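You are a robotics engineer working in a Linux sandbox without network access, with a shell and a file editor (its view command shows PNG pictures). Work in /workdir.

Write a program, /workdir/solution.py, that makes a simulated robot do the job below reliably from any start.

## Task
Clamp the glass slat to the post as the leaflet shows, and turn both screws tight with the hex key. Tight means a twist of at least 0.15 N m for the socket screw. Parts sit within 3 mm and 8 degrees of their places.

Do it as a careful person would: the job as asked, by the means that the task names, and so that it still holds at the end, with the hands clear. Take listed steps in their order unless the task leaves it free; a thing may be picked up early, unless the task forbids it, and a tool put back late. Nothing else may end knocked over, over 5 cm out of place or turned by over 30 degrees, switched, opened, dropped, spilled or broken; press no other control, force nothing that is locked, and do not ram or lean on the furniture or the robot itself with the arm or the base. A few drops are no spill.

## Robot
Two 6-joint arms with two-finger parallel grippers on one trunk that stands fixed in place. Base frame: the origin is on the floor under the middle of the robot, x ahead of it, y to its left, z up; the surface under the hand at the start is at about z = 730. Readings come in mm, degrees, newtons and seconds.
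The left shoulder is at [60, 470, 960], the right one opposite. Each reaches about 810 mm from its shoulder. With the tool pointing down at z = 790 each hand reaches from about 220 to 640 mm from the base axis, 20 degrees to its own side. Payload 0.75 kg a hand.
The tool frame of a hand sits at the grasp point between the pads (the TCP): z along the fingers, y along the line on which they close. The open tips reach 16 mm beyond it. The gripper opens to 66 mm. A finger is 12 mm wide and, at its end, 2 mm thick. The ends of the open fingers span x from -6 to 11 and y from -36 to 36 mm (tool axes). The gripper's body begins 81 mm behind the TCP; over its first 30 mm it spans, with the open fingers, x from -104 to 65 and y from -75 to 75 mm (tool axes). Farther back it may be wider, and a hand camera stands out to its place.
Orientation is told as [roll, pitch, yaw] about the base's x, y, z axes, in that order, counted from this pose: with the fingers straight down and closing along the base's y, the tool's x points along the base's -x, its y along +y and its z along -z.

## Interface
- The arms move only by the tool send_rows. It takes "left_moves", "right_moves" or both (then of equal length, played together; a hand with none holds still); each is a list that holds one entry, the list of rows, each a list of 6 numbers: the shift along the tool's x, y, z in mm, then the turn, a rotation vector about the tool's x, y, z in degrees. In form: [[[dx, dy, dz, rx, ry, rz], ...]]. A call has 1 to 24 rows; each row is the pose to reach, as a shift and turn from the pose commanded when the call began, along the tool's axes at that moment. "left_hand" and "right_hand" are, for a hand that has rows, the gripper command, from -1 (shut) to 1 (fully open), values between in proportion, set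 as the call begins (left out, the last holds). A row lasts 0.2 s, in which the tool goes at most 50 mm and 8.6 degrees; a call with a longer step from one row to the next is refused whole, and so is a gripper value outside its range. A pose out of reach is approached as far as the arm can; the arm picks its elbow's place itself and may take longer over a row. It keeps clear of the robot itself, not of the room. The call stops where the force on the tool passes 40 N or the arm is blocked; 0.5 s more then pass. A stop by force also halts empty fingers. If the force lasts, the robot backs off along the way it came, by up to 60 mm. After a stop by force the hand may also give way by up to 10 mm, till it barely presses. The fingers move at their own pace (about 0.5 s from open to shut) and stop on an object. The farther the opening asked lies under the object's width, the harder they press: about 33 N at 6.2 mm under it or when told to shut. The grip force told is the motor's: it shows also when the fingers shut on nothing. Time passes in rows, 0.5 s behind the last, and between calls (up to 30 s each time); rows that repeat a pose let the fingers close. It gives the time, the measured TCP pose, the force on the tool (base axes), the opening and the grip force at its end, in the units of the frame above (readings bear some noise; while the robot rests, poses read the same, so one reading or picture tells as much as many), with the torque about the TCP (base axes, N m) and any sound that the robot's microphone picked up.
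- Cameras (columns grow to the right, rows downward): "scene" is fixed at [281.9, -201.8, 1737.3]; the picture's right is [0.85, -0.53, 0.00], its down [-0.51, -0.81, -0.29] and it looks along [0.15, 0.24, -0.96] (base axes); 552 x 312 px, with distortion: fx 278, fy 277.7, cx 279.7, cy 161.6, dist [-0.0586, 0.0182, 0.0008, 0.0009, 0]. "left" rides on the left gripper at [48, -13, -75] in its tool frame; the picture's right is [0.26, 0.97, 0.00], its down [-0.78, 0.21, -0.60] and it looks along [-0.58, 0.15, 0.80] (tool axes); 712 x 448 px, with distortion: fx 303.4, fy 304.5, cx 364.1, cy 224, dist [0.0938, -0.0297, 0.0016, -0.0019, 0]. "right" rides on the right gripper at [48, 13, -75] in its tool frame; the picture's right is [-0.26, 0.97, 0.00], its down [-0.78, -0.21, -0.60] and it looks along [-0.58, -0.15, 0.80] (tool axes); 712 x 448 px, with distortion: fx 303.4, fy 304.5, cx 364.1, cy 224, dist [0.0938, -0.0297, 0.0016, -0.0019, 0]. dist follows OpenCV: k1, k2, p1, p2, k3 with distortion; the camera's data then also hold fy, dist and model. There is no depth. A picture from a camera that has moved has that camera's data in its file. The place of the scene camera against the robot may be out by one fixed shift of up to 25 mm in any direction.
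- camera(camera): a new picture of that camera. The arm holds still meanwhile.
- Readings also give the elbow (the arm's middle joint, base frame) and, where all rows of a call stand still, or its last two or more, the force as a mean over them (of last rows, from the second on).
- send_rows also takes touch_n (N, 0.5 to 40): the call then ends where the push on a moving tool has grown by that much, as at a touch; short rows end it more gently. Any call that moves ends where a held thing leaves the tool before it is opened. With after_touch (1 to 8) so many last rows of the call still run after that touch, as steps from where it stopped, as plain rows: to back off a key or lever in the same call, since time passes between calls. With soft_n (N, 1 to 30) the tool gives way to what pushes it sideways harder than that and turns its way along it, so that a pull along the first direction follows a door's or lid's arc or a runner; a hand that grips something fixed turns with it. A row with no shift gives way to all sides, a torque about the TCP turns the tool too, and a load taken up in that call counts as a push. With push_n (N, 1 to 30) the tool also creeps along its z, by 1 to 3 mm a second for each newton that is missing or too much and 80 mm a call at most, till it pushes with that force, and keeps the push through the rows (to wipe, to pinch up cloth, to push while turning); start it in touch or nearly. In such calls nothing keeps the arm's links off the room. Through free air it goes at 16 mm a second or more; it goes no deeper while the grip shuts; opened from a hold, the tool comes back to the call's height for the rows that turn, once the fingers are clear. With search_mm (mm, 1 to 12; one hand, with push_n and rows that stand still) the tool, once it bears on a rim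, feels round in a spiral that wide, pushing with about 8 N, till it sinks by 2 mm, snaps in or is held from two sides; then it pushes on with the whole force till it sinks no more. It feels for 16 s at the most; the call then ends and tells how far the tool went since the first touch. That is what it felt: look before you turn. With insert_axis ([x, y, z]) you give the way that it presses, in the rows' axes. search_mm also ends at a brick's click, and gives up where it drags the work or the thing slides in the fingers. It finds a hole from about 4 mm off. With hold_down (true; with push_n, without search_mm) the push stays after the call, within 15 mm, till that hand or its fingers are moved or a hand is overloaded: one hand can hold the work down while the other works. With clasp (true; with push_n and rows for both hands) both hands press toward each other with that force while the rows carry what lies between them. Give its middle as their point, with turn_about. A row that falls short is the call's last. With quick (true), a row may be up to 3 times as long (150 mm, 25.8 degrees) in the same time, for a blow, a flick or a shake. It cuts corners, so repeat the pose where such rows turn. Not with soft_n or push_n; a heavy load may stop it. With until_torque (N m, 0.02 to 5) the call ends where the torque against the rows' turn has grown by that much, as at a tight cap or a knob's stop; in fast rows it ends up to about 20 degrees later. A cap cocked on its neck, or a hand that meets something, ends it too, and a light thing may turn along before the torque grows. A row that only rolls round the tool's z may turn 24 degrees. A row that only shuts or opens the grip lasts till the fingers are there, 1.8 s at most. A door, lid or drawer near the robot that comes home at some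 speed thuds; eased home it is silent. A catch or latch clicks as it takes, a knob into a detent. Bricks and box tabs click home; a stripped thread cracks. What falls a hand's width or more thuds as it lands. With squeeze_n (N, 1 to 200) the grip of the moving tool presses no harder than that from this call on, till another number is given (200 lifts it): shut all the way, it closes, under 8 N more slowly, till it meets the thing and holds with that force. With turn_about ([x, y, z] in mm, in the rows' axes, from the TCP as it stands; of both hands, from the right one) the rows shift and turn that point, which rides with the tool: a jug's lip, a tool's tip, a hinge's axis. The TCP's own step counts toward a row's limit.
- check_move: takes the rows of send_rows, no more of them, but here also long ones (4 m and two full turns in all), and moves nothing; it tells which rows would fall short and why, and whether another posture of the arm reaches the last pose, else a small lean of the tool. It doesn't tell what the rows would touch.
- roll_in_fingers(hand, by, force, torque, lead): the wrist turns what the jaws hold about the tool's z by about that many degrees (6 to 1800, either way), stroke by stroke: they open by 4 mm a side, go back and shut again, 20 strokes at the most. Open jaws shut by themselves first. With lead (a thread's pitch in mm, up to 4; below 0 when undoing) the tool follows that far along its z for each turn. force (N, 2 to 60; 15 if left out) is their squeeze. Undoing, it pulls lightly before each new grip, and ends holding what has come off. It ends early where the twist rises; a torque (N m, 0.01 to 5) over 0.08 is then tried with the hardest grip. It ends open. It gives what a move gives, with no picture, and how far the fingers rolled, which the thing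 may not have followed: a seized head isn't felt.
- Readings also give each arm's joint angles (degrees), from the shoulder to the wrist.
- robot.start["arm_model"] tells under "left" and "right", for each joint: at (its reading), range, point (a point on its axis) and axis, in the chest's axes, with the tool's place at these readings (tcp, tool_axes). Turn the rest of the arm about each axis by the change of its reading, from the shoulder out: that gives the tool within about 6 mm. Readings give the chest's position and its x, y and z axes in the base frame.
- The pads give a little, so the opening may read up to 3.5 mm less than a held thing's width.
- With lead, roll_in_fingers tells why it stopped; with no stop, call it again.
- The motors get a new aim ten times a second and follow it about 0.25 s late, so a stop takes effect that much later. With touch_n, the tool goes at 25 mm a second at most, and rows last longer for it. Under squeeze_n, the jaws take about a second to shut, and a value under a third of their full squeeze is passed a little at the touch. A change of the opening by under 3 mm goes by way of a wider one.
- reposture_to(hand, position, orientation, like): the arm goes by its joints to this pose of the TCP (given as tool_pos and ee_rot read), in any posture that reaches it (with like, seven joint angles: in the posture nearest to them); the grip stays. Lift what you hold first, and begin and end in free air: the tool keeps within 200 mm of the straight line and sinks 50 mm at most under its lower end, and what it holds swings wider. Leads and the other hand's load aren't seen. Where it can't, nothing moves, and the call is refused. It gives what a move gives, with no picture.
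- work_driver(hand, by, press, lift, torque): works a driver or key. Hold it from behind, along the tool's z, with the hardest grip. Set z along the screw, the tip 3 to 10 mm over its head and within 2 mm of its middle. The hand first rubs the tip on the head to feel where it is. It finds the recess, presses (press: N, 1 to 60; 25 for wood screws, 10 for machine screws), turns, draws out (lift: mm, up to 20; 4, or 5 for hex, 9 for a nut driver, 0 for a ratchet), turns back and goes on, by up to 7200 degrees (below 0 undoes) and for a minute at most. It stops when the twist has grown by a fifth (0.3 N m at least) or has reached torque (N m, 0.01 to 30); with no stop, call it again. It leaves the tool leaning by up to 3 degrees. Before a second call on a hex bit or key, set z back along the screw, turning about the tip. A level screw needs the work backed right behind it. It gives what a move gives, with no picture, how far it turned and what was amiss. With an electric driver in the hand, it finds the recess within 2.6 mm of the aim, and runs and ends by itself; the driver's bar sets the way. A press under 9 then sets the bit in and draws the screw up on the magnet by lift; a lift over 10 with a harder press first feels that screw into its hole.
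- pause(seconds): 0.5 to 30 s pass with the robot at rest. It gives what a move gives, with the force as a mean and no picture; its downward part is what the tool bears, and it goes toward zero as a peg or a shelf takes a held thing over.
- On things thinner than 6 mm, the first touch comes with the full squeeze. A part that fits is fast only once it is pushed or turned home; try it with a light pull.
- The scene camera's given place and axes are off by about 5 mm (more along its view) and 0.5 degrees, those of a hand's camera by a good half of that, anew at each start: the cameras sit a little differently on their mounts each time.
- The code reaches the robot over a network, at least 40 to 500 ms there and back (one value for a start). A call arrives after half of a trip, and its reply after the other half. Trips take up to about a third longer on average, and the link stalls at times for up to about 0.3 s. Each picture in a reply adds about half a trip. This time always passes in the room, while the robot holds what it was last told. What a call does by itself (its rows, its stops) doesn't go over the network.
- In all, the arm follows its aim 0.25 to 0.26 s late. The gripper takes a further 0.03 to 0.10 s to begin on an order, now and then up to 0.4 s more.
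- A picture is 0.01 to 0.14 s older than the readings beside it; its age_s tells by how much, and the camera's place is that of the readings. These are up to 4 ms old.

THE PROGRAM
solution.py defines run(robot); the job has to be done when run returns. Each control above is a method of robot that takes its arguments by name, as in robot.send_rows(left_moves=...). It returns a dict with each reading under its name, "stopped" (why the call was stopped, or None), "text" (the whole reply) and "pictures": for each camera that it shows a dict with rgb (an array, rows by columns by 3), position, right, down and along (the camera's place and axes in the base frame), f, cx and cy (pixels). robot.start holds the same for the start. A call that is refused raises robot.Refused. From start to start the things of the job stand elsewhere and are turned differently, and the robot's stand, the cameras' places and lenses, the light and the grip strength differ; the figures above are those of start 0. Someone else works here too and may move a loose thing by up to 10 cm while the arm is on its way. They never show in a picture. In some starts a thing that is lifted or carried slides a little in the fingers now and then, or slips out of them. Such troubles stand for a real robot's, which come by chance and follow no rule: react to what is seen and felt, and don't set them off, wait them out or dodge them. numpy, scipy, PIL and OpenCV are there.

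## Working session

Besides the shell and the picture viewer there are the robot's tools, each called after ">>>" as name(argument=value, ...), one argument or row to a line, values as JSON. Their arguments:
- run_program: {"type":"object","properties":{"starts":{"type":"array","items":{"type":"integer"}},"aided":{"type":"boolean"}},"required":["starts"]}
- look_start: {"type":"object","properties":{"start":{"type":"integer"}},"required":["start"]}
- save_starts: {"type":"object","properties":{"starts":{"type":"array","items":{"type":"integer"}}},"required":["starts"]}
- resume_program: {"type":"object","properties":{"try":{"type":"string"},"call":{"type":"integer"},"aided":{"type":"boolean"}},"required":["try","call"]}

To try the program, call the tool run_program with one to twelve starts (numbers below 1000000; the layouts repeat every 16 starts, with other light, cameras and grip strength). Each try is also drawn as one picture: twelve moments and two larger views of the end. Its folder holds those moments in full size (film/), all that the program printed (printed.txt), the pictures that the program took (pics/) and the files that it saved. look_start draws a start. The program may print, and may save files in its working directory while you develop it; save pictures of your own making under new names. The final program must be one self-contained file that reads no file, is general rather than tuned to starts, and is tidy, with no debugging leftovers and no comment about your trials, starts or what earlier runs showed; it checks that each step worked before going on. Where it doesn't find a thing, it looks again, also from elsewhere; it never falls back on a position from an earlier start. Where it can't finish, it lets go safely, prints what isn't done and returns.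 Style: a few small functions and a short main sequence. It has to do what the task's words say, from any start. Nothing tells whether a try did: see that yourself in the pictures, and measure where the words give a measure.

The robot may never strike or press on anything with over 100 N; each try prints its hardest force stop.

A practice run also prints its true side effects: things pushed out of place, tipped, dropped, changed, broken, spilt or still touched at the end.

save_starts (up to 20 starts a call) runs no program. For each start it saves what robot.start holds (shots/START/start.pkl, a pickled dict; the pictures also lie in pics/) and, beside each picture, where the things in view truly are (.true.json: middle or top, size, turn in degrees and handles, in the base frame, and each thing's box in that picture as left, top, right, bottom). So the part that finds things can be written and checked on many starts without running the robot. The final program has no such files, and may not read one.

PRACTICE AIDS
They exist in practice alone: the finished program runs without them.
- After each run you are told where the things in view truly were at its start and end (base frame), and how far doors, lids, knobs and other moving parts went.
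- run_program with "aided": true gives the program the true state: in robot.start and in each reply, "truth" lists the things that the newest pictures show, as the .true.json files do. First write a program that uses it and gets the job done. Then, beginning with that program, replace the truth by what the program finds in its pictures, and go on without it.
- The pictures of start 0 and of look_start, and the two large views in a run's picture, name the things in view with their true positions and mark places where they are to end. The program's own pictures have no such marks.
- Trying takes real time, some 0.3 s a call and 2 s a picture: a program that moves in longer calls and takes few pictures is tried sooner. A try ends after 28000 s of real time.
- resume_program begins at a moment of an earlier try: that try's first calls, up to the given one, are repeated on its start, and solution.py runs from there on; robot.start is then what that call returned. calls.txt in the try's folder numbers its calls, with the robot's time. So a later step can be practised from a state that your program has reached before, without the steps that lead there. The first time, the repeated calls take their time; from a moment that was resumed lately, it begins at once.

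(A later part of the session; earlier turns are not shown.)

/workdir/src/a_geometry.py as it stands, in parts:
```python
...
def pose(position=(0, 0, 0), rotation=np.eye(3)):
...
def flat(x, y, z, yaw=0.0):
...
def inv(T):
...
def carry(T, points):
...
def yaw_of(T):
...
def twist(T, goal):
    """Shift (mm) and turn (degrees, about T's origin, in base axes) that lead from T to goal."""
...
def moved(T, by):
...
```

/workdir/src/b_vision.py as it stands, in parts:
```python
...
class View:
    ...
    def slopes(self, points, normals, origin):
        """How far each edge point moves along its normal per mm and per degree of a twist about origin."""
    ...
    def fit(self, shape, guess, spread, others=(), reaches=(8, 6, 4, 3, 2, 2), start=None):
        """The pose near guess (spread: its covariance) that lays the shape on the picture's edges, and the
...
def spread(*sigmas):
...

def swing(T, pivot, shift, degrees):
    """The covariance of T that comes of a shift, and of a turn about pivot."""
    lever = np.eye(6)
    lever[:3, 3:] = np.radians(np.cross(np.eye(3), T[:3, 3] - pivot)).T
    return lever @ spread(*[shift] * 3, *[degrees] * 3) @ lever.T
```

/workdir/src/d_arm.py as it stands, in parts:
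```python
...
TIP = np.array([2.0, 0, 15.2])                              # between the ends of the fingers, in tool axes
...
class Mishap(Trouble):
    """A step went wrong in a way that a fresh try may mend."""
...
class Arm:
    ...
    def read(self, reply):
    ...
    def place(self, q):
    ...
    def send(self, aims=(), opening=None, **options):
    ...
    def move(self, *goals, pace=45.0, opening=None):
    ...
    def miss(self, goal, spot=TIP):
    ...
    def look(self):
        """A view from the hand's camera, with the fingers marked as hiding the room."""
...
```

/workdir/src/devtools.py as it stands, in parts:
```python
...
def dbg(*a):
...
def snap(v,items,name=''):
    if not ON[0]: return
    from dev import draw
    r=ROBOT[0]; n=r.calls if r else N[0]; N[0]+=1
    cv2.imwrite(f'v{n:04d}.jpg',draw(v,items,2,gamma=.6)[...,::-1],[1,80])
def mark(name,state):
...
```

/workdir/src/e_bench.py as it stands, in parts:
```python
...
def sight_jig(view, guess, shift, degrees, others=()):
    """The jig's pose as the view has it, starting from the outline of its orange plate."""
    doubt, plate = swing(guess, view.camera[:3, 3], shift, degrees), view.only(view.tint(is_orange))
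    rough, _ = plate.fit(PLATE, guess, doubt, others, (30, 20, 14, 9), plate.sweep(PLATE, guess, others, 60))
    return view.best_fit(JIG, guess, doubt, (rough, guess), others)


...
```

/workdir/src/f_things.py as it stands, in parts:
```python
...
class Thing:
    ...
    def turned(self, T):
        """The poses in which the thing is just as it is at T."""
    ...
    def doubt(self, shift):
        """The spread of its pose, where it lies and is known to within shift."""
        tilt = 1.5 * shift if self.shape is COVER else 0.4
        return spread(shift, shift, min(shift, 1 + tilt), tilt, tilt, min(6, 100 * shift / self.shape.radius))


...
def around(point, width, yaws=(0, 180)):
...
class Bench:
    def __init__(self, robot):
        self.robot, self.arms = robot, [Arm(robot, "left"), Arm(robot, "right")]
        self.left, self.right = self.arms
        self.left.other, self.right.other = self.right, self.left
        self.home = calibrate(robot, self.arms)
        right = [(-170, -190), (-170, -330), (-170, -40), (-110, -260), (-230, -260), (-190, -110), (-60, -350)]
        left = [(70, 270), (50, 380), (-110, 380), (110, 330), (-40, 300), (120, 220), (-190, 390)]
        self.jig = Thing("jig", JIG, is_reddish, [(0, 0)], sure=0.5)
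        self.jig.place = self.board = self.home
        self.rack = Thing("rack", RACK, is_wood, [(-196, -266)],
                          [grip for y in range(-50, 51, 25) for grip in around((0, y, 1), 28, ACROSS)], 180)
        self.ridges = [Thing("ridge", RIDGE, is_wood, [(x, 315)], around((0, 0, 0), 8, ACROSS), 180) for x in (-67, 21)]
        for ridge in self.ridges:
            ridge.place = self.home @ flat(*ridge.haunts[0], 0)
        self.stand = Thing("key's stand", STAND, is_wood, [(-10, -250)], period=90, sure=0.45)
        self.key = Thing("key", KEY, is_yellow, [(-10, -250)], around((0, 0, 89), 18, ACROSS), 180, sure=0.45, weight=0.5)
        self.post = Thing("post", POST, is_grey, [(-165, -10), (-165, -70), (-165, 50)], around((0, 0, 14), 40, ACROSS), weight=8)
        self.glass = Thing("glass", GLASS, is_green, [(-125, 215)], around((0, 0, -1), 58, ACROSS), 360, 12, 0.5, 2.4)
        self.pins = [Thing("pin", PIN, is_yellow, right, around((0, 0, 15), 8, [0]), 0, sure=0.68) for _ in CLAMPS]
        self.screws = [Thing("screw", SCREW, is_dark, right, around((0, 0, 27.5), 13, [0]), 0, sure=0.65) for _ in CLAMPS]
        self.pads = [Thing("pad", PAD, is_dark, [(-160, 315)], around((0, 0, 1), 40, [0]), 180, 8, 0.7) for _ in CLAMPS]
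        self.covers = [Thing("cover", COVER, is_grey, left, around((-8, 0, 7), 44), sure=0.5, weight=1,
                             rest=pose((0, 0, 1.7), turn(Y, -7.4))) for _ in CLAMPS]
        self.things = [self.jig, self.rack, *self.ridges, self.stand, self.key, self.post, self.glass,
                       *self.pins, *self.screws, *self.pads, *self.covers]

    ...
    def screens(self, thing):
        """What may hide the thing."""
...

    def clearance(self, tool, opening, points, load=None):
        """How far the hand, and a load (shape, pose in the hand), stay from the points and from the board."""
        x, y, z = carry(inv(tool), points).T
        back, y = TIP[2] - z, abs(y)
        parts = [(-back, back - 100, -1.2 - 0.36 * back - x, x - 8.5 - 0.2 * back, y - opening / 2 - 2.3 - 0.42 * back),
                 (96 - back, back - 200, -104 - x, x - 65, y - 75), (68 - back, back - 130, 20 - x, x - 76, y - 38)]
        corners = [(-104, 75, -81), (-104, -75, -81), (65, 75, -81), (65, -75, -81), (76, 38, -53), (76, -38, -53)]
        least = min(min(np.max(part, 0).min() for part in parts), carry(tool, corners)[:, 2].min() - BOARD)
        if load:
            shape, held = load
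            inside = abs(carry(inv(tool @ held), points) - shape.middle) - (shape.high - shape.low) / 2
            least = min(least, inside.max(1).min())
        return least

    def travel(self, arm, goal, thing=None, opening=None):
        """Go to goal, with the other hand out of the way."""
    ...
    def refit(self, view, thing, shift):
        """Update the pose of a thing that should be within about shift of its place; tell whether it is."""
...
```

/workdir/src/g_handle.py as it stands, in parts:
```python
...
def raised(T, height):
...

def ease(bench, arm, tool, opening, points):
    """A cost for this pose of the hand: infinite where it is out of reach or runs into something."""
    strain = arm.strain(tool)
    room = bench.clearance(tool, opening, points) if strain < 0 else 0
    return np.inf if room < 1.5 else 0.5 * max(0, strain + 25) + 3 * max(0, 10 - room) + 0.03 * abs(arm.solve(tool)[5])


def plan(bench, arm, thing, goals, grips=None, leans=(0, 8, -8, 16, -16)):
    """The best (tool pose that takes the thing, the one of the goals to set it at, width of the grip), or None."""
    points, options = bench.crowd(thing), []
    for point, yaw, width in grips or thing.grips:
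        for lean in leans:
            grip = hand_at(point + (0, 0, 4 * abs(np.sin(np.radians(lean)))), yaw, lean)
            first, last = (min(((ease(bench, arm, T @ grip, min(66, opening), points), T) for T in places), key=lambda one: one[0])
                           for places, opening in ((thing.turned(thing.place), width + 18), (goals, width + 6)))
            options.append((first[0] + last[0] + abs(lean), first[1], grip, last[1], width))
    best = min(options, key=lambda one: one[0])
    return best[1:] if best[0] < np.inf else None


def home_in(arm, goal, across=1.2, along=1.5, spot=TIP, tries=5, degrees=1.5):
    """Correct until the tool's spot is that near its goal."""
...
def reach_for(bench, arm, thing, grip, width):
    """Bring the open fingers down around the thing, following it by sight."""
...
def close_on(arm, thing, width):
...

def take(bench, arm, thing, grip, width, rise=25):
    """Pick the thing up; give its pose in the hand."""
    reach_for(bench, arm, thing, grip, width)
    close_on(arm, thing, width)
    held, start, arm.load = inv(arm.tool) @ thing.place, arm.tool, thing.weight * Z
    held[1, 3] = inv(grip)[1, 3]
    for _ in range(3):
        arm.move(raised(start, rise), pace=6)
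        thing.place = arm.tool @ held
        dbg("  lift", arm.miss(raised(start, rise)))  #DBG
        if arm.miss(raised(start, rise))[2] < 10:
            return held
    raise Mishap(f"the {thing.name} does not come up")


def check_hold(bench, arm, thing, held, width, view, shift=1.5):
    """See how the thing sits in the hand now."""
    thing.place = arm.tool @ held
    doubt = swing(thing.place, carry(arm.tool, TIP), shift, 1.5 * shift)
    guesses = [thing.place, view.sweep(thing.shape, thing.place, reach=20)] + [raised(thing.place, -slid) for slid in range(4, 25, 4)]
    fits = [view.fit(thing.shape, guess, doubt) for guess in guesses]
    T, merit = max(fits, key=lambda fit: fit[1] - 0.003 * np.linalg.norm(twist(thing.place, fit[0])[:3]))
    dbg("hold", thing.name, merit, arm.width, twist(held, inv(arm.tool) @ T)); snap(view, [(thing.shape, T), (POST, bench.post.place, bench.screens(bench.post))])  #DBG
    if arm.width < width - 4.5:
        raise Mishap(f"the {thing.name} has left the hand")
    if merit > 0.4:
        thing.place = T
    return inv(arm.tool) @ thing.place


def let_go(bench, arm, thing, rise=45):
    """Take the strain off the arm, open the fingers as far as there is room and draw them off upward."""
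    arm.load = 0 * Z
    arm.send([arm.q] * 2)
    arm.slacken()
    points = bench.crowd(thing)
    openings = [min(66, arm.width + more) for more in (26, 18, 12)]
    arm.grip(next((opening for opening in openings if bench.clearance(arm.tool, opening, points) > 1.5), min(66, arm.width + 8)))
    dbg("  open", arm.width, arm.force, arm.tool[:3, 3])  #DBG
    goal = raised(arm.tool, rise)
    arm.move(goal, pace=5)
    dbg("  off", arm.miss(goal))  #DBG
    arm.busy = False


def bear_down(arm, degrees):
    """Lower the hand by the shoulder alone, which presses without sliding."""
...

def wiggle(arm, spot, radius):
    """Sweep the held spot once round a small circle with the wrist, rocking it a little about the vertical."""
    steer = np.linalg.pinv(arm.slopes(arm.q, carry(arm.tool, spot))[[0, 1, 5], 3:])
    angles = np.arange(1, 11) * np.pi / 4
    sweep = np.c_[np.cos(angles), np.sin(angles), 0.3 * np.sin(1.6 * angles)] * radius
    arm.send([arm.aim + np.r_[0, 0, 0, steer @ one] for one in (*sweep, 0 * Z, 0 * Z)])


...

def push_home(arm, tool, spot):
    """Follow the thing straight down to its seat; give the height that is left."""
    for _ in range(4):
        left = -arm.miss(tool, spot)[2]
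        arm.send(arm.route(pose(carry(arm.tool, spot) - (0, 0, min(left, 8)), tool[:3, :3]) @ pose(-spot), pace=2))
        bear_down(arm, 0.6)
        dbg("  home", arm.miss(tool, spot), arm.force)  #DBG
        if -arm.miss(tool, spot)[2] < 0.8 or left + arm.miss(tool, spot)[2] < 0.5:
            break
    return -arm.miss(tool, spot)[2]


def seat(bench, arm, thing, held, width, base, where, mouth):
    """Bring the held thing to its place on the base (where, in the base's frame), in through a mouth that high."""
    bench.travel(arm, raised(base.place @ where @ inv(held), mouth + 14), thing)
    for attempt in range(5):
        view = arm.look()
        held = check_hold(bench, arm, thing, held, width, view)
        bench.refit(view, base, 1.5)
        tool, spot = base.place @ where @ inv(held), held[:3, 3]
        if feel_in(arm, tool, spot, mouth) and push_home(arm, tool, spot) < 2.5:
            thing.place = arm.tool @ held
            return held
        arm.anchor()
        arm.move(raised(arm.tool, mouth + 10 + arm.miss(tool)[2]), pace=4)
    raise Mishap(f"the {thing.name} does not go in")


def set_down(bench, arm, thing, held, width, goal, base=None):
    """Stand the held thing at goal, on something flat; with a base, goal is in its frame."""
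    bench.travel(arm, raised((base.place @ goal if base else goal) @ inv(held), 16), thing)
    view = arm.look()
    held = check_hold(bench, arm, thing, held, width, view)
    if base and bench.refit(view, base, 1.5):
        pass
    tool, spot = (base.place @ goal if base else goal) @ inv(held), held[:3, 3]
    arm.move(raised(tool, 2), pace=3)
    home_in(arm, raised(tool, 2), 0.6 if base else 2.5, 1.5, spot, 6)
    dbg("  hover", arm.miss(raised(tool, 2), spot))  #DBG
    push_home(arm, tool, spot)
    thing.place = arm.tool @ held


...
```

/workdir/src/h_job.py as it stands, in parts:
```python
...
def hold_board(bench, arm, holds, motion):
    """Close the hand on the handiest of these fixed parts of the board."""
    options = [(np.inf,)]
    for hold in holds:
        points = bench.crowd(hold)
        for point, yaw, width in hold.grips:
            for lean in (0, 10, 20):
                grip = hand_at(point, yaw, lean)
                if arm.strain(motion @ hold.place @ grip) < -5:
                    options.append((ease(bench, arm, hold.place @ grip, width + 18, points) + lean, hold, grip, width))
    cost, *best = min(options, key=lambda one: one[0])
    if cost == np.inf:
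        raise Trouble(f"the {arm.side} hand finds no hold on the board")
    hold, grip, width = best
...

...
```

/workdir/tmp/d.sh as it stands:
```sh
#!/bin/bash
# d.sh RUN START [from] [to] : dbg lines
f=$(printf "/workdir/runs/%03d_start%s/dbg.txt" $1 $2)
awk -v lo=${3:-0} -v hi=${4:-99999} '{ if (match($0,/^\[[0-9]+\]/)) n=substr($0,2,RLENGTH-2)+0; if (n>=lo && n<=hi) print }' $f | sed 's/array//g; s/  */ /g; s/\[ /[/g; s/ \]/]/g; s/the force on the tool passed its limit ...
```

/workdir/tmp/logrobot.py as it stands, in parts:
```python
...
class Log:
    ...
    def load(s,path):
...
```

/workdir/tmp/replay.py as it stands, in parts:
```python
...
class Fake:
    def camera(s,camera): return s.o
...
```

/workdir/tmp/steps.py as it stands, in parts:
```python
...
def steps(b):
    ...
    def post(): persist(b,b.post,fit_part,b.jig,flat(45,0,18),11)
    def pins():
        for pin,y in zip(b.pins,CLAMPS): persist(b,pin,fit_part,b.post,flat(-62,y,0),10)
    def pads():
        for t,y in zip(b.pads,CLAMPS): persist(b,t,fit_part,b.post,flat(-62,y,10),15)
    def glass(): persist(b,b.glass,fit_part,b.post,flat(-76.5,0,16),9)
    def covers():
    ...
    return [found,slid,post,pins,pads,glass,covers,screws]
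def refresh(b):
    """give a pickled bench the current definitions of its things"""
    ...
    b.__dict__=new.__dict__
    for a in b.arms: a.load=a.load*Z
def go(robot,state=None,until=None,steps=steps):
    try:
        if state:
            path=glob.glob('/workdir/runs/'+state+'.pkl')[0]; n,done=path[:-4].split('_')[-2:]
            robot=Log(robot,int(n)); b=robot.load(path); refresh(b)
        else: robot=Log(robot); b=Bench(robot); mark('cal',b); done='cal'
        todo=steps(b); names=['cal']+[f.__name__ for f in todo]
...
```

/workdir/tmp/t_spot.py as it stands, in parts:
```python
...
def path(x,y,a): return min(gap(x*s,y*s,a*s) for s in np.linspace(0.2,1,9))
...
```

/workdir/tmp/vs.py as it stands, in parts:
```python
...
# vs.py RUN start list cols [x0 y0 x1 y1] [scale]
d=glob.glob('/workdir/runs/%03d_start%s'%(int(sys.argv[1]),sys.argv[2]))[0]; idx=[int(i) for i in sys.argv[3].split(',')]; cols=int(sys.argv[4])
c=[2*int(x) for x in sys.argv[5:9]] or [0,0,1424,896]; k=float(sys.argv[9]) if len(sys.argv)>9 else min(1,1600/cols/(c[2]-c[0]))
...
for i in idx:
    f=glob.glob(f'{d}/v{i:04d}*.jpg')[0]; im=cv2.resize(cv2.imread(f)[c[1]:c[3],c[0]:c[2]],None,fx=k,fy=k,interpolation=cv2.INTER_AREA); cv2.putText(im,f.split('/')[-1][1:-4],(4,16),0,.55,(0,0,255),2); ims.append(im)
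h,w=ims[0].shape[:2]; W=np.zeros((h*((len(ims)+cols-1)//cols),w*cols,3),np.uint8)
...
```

```bash
cd /workdir
python - <<'E'
p='src/b_vision.py'; s=open(p).read()
a=s.index("def swing(")
s=s[:a]+'''def swing(T, frame, *sigmas):
    """The covariance of T that comes of shifts along, and turns about, the axes of a frame."""
    lever = np.eye(6)
    lever[:3, 3:] = np.radians(np.cross(np.eye(3), T[:3, 3] - frame[:3, 3])).T
    lever = lever @ np.kron(np.eye(2), frame[:3, :3])
    return lever @ spread(*sigmas) @ lever.T
'''
open(p,'w').write(s)
p='src/e_bench.py'; s=open(p).read()
s=s.replace("swing(guess, view.camera[:3, 3], shift, degrees)","swing(guess, view.camera, *[shift] * 3, *[degrees] * 3)")
open(p,'w').write(s)
p='src/f_things.py'; s=open(p).read()
s=s.replace('''        tilt = 1.5 * shift if self.shape is COVER else 0.4
        return spread(shift, shift, min(shift, 1 + tilt), tilt, tilt, min(6, 100 * shift / self.shape.radius))''',
'''        rise, tilt = (shift / 2, 1.5 * shift) if self.shape is COVER else (0.1, 0.05)
        return spread(shift, shift, rise, tilt, tilt, min(6, 100 * shift / self.shape.radius))''')
s=s.replace("def clearance(self, tool, opening, points, load=None):","def clearance(self, tool, opening, points, load=None, gap=0):")
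s=s.replace("y - opening / 2 - 2.3 - 0.42 * back),","y - opening / 2 - 2.3 - 0.42 * back, gap / 2 - y),")
s=s.replace("around((0, 0, 1), 40, [0])","around((0, 0, 1.8), 40, [0])")
open(p,'w').write(s)
p='src/g_handle.py'; s=open(p).read()
s=s.replace('''def ease(bench, arm, tool, opening, points):''','''def ease(bench, arm, tool, width, more, points):''').replace("room = bench.clearance(tool, opening, points) if strain","room = bench.clearance(tool, min(66, width + more), points, gap=width) if strain")
s=s.replace('''ease(bench, arm, T @ grip, min(66, opening), points), T)''','''ease(bench, arm, T @ grip, width, more, points), T)''').replace('''for places, opening in ((thing.turned(thing.place), width + 18), (goals, width + 6)))''','''for places, more in ((thing.turned(thing.place), 18), (goals, 6)))''')
s=s.replace("bench.clearance(arm.tool, opening, points) > 1.5","bench.clearance(arm.tool, opening, points, gap=arm.width) > 1")
a=s.index("def take("); b=s.index("def let_go(")
s=s[:a]+'''def take(bench, arm, thing, grip, width, rise=25):
    """Pick the thing up; give its pose in the hand."""
    reach_for(bench, arm, thing, grip, width)
    close_on(arm, thing, width)
    held, start, view = inv(arm.tool) @ thing.place, arm.tool, arm.look()
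    held[1, 3] = inv(grip)[1, 3]
    T, merit = view.fit(thing.shape, start @ held, swing(start @ held, start @ pose(TIP), 1.2, 0.4, 0.15, 0.5, 0.7, 0.7))
    dbg("  gripped", merit, twist(held, inv(start) @ T)); snap(view, [(thing.shape, T)])  #DBG
    held, arm.load = inv(start) @ T, thing.weight * Z
    for _ in range(3):
        arm.move(raised(start, rise), pace=6)
        thing.place = arm.tool @ held
        dbg("  lift", arm.miss(raised(start, rise)))  #DBG
        if arm.miss(raised(start, rise))[2] < 10:
            return held
    raise Mishap(f"the {thing.name} does not come up")


def check_hold(bench, arm, thing, held, width, view, shift=0.3):
    """See how the thing sits in the hand now: much as before, unless it has plainly slid or turned."""
    if arm.width < width - 4.5:
        raise Mishap(f"the {thing.name} has left the hand")
    tips, before = arm.tool @ pose(TIP), arm.tool @ held
    fits = [view.fit(thing.shape, before, swing(before, tips, shift, 0.2, 0.15, 0.4, 2 * shift, 0.4))]
    for slid in range(0, 25, 4):
        guess = raised(before, -slid)
        T, merit = view.fit(thing.shape, guess, swing(guess, tips, shift, 0.2, 2, 0.4, 4, 0.4))
        fits.append((T, merit - 0.08))
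    T, merit = max(fits, key=lambda fit: fit[1])
    dbg("hold", thing.name, fits[0][1], merit, arm.width, twist(held, inv(arm.tool) @ T)); snap(view, [(thing.shape, T), (POST, bench.post.place, bench.screens(bench.post))], "h")  #DBG
    thing.place = T if merit > 0.3 else before
    return inv(arm.tool) @ thing.place


'''+s[b:]
a=s.index("def wiggle("); b=s.index("def push_home(")
s=s[:a]+'''def wiggle(arm, tool, spot, radius):
    """With the wrist, spiral the held spot out and in again round its goal, rocking it a little about the vertical."""
    steer = np.linalg.pinv(arm.slopes(arm.q, carry(arm.tool, spot))[[0, 1, 5], 3:])
    angles = np.arange(1, 23) * np.pi / 4
    sweep = np.c_[np.cos(angles), np.sin(angles), 0.3 * np.sin(1.6 * angles)] * np.sin(angles / 5.5)[:, None] ** 2 ** -1
    centre = arm.miss(tool, spot)[[0, 1, 5]].clip(-3, 3)
    arm.send([arm.aim + np.r_[0, 0, 0, steer @ (centre + radius * one)] for one in sweep])
    arm.heading[3:] = 0


def feel_in(arm, tool, spot, mouth):
    """From just over a mouth that high above the tool's goal, press lightly and wiggle; give how deep the thing went."""
    hover = raised(tool, mouth + 2)
    drift = arm.slopes(arm.q, carry(tool, spot))[:3, 1]
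    hover = moved(hover, drift * (1, 1, 0) * 2 / drift[2])
    arm.move(hover, pace=3)
    home_in(arm, hover, 0.9, 1.5, spot, 3, 0.8)
    dbg("  hover", arm.miss(hover, spot))  #DBG
    bear_down(arm, 1.0 + 0.13 * arm.load[2] + 0.12 * -arm.miss(hover, spot)[2])
    for radius in (2.2, 3.2, 4.4, 0):
        dbg("  feel", radius, arm.miss(raised(tool, mouth), spot), arm.force)  #DBG
        depth = arm.miss(raised(tool, mouth), spot)[2]
        if depth > 0.6 * min(mouth, 8) or not radius:
            return depth
        wiggle(arm, tool, spot, radius)
        if depth > 1.2:
            bear_down(arm, 0.3)


'''+s[b:]
s=s.replace("np.sin(angles / 5.5)[:, None] ** 2 ** -1","abs(np.sin(angles / 5.5))[:, None] ** 0.7")
a=s.index("def seat("); b=s.index("def set_down(")
s=s[:a]+'''def seat(bench, arm, thing, held, width, base, where, mouth):
    """Bring the held thing to its place on the base (where, in the base's frame), in through a mouth that high."""
    bench.travel(arm, raised(base.place @ where @ inv(held), mouth + 14), thing)
    for attempt in range(5):
        view = arm.look()
        held = check_hold(bench, arm, thing, held, width, view, 1.5 if attempt else 0.3)
        bench.refit(view, base, 1.5)
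        tool, spot = base.place @ where @ inv(held), held[:3, 3]
        depth = feel_in(arm, tool, spot, mouth)
        if depth > 2.5 and push_home(arm, tool, spot) < 2:
            thing.place = arm.tool @ held
            return
        if thing.period == 0 and depth <= 2.5:
            held = inv(arm.tool) @ raised(arm.tool @ held, depth)
        arm.move(raised(arm.tool, mouth + 10 + arm.miss(tool)[2]), pace=4)
    raise Mishap(f"the {thing.name} does not go in")


'''+s[b:]
open(p,'w').write(s)
p='src/h_job.py'; s=open(p).read()
s=s.replace("ease(bench, arm, hold.place @ grip, width + 18, points)","ease(bench, arm, hold.place @ grip, width, 18, points)")
s=s.replace('''    view = arm.look()
    if not (bench.refit(view, thing, 1.5) and bench.refit(view, base, 1.5)):''','''    view, thing.place = arm.look(), base.place @ where
    if not (bench.refit(view, base, 1.5) and bench.refit(view, thing, 1.5)):''')
open(p,'w').write(s)
p='src/devtools.py'; s=open(p).read()
s=s.replace("f'v{n:04d}.jpg'","f'v{n:04d}{name}.jpg'")
open(p,'w').write(s)
p='tmp/steps.py'; s=open(p).read()
s=s.replace("flat(-62,y,0),10)","flat(-62,y,2.5),7.5)").replace("flat(-62,y,10),15)","flat(-62,y,10),17.5)").replace("flat(-76.5,0,16),9)","flat(-76.5,0,16),11.5)")
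s=s.replace("    for a in b.arms: a.load=a.load*Z\n","""    for a in b.arms: a.load=a.load*Z
    if FLATTEN:
        for t in b.things:
            if t.place is not None and t.shape is not COVER:
                z=t.place[2,3]; z=760 if t is b.post and z>750 else BOARD+t.level if z<756 else z
                t.place=flat(*t.place[:2,3],z,yaw_of(t.place))
""").replace("def refresh(b):","FLATTEN=True\ndef refresh(b):")
open(p,'w').write(s)
p='tmp/vs.py'; s=open(p).read()
s=s.replace("idx=[int(i) for i in sys.argv[3].split(',')]","idx=sys.argv[3].split(',')").replace("f=glob.glob(f'{d}/v{i:04d}*.jpg')[0]","f=sorted(glob.glob(f'{d}/v*{i}*.jpg'))[0]")
open(p,'w').write(s)
E
cat > solution.py <<'E'
import sys; sys.path[:0]=['/workdir/tmp']
from steps import *
def run(robot): go(robot,'030_start0/state_0167_post')
E
```

```text
(no output)
```

>>> resume_program(
  try="030_start0",
  call=167,
  aided=true,
)

```text
start 0: the program ran to its end; ended at 537 s after 154 calls; force stops 0; side effects: none; picture: runs/033_start0/film.png
truly, at the start (base frame, mm): clamp post middle [352.0, 10.0, 762.0], turned -90.0 degrees; glass slat middle [408.0, 225.0, 758.0], turned 0.0 degrees; safety pin middle [373.0, -194.0, 754.0], turned 137.0 degrees; rubber pad middle [338.0, 325.0, 753.0], turned -90.0 degrees; clamp cover middle [495.0, 374.0, 751.0], turned 139.0 degrees; safety pin middle [298.0, -214.0, 754.0], turned 16.0 degrees; rubber pad middle [408.0, 325.0, 753.0], turned -90.0 degrees; clamp cover middle [405.0, 393.0, 751.0], turned -45.0 degrees; socket screw middle [412.0, -358.0, 759.0], turned 58.0 degrees; socket screw middle [420.0, -183.0, 759.0], turned -8.0 degrees; hex key middle [523.0, -240.0, 796.0], turned -90.0 degrees; cream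 job board middle [463.0, 10.0, 758.0], turned -90.0 degrees; clamping jig middle [533.0, 10.0, 759.0], turned -90.0 degrees
truly, at the end (base frame, mm): clamp post middle [524.0, 338.0, 780.0], turned -90.0 degrees; glass slat middle [475.0, 338.0, 780.0], turned -90.0 degrees; clamp cover middle [472.0, 701.0, 751.0], turned 139.0 degrees; clamp cover middle [384.0, 723.0, 751.0], turned -44.0 degrees; cloth middle [552.0, -561.0, 741.0]; cream job board middle [439.0, 338.0, 758.0], turned -90.0 degrees; clamping jig middle [509.0, 337.0, 759.0], turned -90.0 degrees
```

```bash
cd /workdir; tmp/d.sh 33 0 | grep -v "  open\| off \| lift"
```

```text
[170] refit pin 0.66 [2.4 -5. 0. -0. -0. 0.]
[172] refit pin 0.52 [0.34 0.13 -0. -0. -0. 0.14]
[176] reach pin [-0.35 -0.33 -0.19 0.24 -0.08 0.01]
[178] width 6.3 8
[179] gripped 0.7 [-0.18 0.25 -0. -0.07 -0. 0.01]
[183] hold pin 0.65 0.69 6.3 [0.4 0.04 0.3 0.03 1.41 -0.]
[183] refit post 0.64 [-0.58 0.26 -0.05 -0.01 -0.01 0.13]
[187] hover [0.36 -1.33 -0.39 0.2 0.01 0.29]
[188] feel 2.2 [2.92 -2.3 0.96 -0.15 -0.82 0.28] [-3.8 0.8 4.2]
[189] feel 3.2 [1.05 -0.94 3.72 0.05 -0.45 -0.2] [0.5 -0.5 1.7]
[191] feel 4.4 [0.91 -1.01 5.95 0.39 -0.46 -0.08] [-0.1 -0.3 1.8]
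[193] home [0.7 -1.04 0.41 0.3 0.29 0.24] [2.9 -0.6 12.3]
[195] open 33.2 [2.9 -0.5 2.9] [485.25 280.09 790.43]
[197] refit post 0.65 [0.11 0.75 0.04 0.02 0. -0.03]
[197] refit pin 0.55 [1.16 1.03 0. 0. 0. 0.2]
[197] fitted pin [1.09 0.25 -0.02 -0.02 -0. 0.23]
[199] refit pin 0.61 [3.32 -5.63 0. 0. -0. -0.08]
[201] refit pin 0.58 [-0.13 0.04 -0. -0. 0. -0.01]
[207] reach pin [1.35 -1.03 0.2 -0.19 -0.13 0.07]
[209] width 6.3 8
[210] gripped 0.73 [-0.36 0.19 -0.01 0.04 -0.08 -0.02]
[214] hold pin 0.63 0.63 6.3 [0.13 0.01 0.01 -0.02 0.11 -0.]
[214] refit post 0.54 [-0.23 -0.16 -0.03 0.01 -0.01 0.18]
[217] hover [-0.31 -0. 0.08 0.02 -0.18 0.37]
[218] feel 2.2 [1.31 -0.83 1.5 -0.09 -0.77 0.17] [3.4 -0.5 7.9]
[220] feel 3.2 [0.71 -0.94 1.64 0.32 -0.69 -0.02] [-4. -0.4 10.1]
[222] feel 4.4 [1.4 -0.34 7.8 0.43 -0.99 -0.01] [3.7 -1.4 3.1]
[224] home [1.13 -0.53 0.67 0.05 0.02 0.12] [-2.6 -0.9 4.4]
[226] open 32.5 [-0.9 0.4 -1.] [484.28 403.97 792.36]
[228] refit post 0.61 [-0.23 0.26 0.02 0.01 -0.01 0.11]
[228] refit pin 0.71 [1.13 0.74 0. -0. 0. 0.09]
[228] fitted pin [1.47 0.6 -0.02 -0.01 0.01 -0.02]
[228] MARK pins
[231] refit pad 0.67 [0. -5.95 -0.01 0. -0. 0.18]
[233] refit pad 0.48 [0.13 -0.7 -0. -0. -0. -0.]
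[236] reach pad [-0.36 -0.94 0.32 0.04 0.11 -0.06]
[238] width 38.8 40
[239] gripped 0.49 [-0.1 -0.02 0.04 0.11 0.46 -0.37]
[244] hold pad 0.48 0.48 38.8 [-0.1 -0.02 0.71 -0.08 0.77 0.13]
[244] refit post 0.68 [-0.25 -0.62 -0.03 -0.01 -0.01 -0.23]
[248] hover [0.86 -0.14 0.87 -0.26 -0.3 0.16]
[249] feel 2.2 [0.72 0.4 1.83 -0.27 -0.6 0.06] [-6.6 2.2 -0.3]
[251] feel 3.2 [0.96 -1.1 6.52 -0.88 -0.88 0.24] [-0.3 0.1 2.]
[253] home [1.14 -0.69 -0.75 -0.01 -0.24 0.22] [1.5 -0.2 4.6]
[255] open 64.9 [-1.8 1.4 0.7] [483.93 280.69 784.63]
[257] refit post 0.66 [0.52 0.67 0.06 0. 0. 0.14]
[257] refit pad 0.62 [-0.63 0.79 -0. 0. 0. -1.2]
[257] fitted pad [-1.3 0.27 -0.07 0. -0. -1.34]
[259] refit pad 0.59 [-0.91 -6.51 -0.01 -0. 0. -1.17]
[261] refit pad 0.54 [-0.01 0.41 -0.01 -0. 0. 1.9]
[264] reach pad [-0.43 -0.15 0.61 -0.05 0.04 -0.13]
[266] width 38.7 40
[267] gripped 0.61 [-0.08 0.01 0.04 0.01 0.72 0.14]
[271] hold pad 0.58 0.58 38.7 [0.08 -0.02 0.05 -0.02 0.44 0.05]
[271] refit post 0.53 [-0.3 -0.54 -0.01 -0. 0. -0.15]
[273] hover [0.05 -0.26 1.35 -0.05 -0.44 -0.14]
[274] feel 2.2 [2.3 -1.26 4.35 -0.24 -0.84 -0.04] [1.4 0.1 3.4]
[276] feel 3.2 [1.61 0.28 7.88 0.08 -0.75 -0.01] [-1.6 -0.4 2.4]
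[278] home [1.55 -0.23 -0.3 0.14 0.35 0.05] [4.8 0. 13.3]
[280] open 64.8 [-2.4 0.2 0.1] [485.86 403.71 787.12]
[282] refit post 0.61 [0.17 0.31 -0.01 -0. -0. -0.07]
[282] refit pad 0.68 [-1.06 0.47 -0.01 0. 0. 0.02]
[282] fitted pad [-1.3 0.08 0.01 0. 0. 0.09]
[282] MARK pads
[284] refit glass 0.71 [0.19 -5.37 -0.03 0. 0.01 0.27]
[286] refit glass 0.6 [-0.32 -0.03 -0.03 -0. 0.01 0.02]
[290] reach glass [0.07 0.75 0.58 -0.08 -0.13 -0.07]
[292] width 57.5 58
[293] gripped 0.54 [-0.6 -0.07 0.08 0.22 0.24 0.02]
[297] hold glass 0.14 0.61 57.5 [-0.08 0.31 6.31 -0.13 0.44 0.22]
[297] refit post 0.32 [-0.04 -0.12 -0.01 -0. -0. 0.33]
[301] hover [1.09 -0.28 -0.79 0.02 -0.2 -0.08]
[302] feel 2.2 [3.11 0.06 5.86 -0.3 -1.19 -0.15] [-4.6 0.8 -0.9]
[304] home [1.74 0.63 0.39 0.07 0.08 0.16] [-2.4 0.9 6.2]
[306] open 66.0 [-4.4 0.8 1.8] [469.77 341.8 792.75]
[308] refit post 0.49 [0.65 -0.19 -0.01 -0.01 0. 0.23]
[308] refit glass 0.78 [-1.52 -1.07 -0.02 0. 0. -0.05]
[308] fitted glass [-2.17 -0.58 -0.01 0.01 -0. -0.27]
[308] MARK glass
[311] refit cover 0.69 [1.68 -5.86 -0.18 -0.83 0.82 0.32]
[313] refit cover 0.7 [0.22 0.73 -0.01 1.24 -1.38 0.12]
[316] reach cover [0.52 1.26 0.25 0.17 0.02 0.07]
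[318] width 43.4 44
[319] gripped 0.33 [-0.4 -0.08 -0.06 -0. -0.29 0.43]
[321] ! send_rows stopped in row 3 (left hand): the held thing left the tool; the commanded pose is now the measured one | 
[321] MISHAP stopped in row 3 (left hand): the held thing left the tool; the commanded pose is now the measured one
[321] CRASH wn dir/src/f_things.py", line 95, in travel rkdir/src/f_things.py", line 115, in hop workdir/src/d_arm.py", line 120, in move workdir/src/d_arm.py", line 117, in send orkdir/src/d_arm.py", line 197, in drive "/workdir/tmp/steps.py", line 44, in go orkdir/tmp/steps.py", line 15, in covers r/src/g_handle.py", line 203, in persist d_arm.Trouble: dev: holding
[321] cpu 10.09
```

```bash
cd /workdir; wc -l src/*.py tmp/steps.py
```

```text
   61 src/a_geometry.py
  265 src/b_vision.py
   92 src/c_shapes.py
  197 src/d_arm.py
   15 src/devtools.py
   87 src/e_bench.py
  187 src/f_things.py
  205 src/g_handle.py
   97 src/h_job.py
   47 tmp/steps.py
 1253 total
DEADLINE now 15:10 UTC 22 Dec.
Lag model (deg): -a*lever/100 + (b + c*lever/100)*sign; a=[0,.3,.13,.68,.27,0] b=[.18,.11,.53,.16,.3,.24] c=[0,.22,0..]. Landing scatter 0.5 mm (vertical moves) to 1.3 mm. Force reading = contact + sign-of-motion friction (radial +-8 N), z is clean.
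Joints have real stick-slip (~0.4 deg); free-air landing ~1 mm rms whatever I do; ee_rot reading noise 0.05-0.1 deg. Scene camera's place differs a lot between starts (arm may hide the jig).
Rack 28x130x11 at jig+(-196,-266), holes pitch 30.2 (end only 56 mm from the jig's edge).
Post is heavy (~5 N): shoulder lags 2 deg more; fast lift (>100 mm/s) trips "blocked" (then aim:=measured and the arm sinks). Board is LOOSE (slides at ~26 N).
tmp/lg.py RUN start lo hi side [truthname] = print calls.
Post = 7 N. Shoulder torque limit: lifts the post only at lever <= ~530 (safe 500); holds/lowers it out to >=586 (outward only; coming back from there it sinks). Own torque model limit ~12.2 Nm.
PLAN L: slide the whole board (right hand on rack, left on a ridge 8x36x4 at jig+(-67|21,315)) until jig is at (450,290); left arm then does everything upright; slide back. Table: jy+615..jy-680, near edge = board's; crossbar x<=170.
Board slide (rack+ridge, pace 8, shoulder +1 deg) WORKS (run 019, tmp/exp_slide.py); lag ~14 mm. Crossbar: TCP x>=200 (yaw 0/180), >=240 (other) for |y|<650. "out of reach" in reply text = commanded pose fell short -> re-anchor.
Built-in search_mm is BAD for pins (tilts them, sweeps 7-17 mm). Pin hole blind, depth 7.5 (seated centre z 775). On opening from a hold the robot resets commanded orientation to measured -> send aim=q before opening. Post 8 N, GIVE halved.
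```

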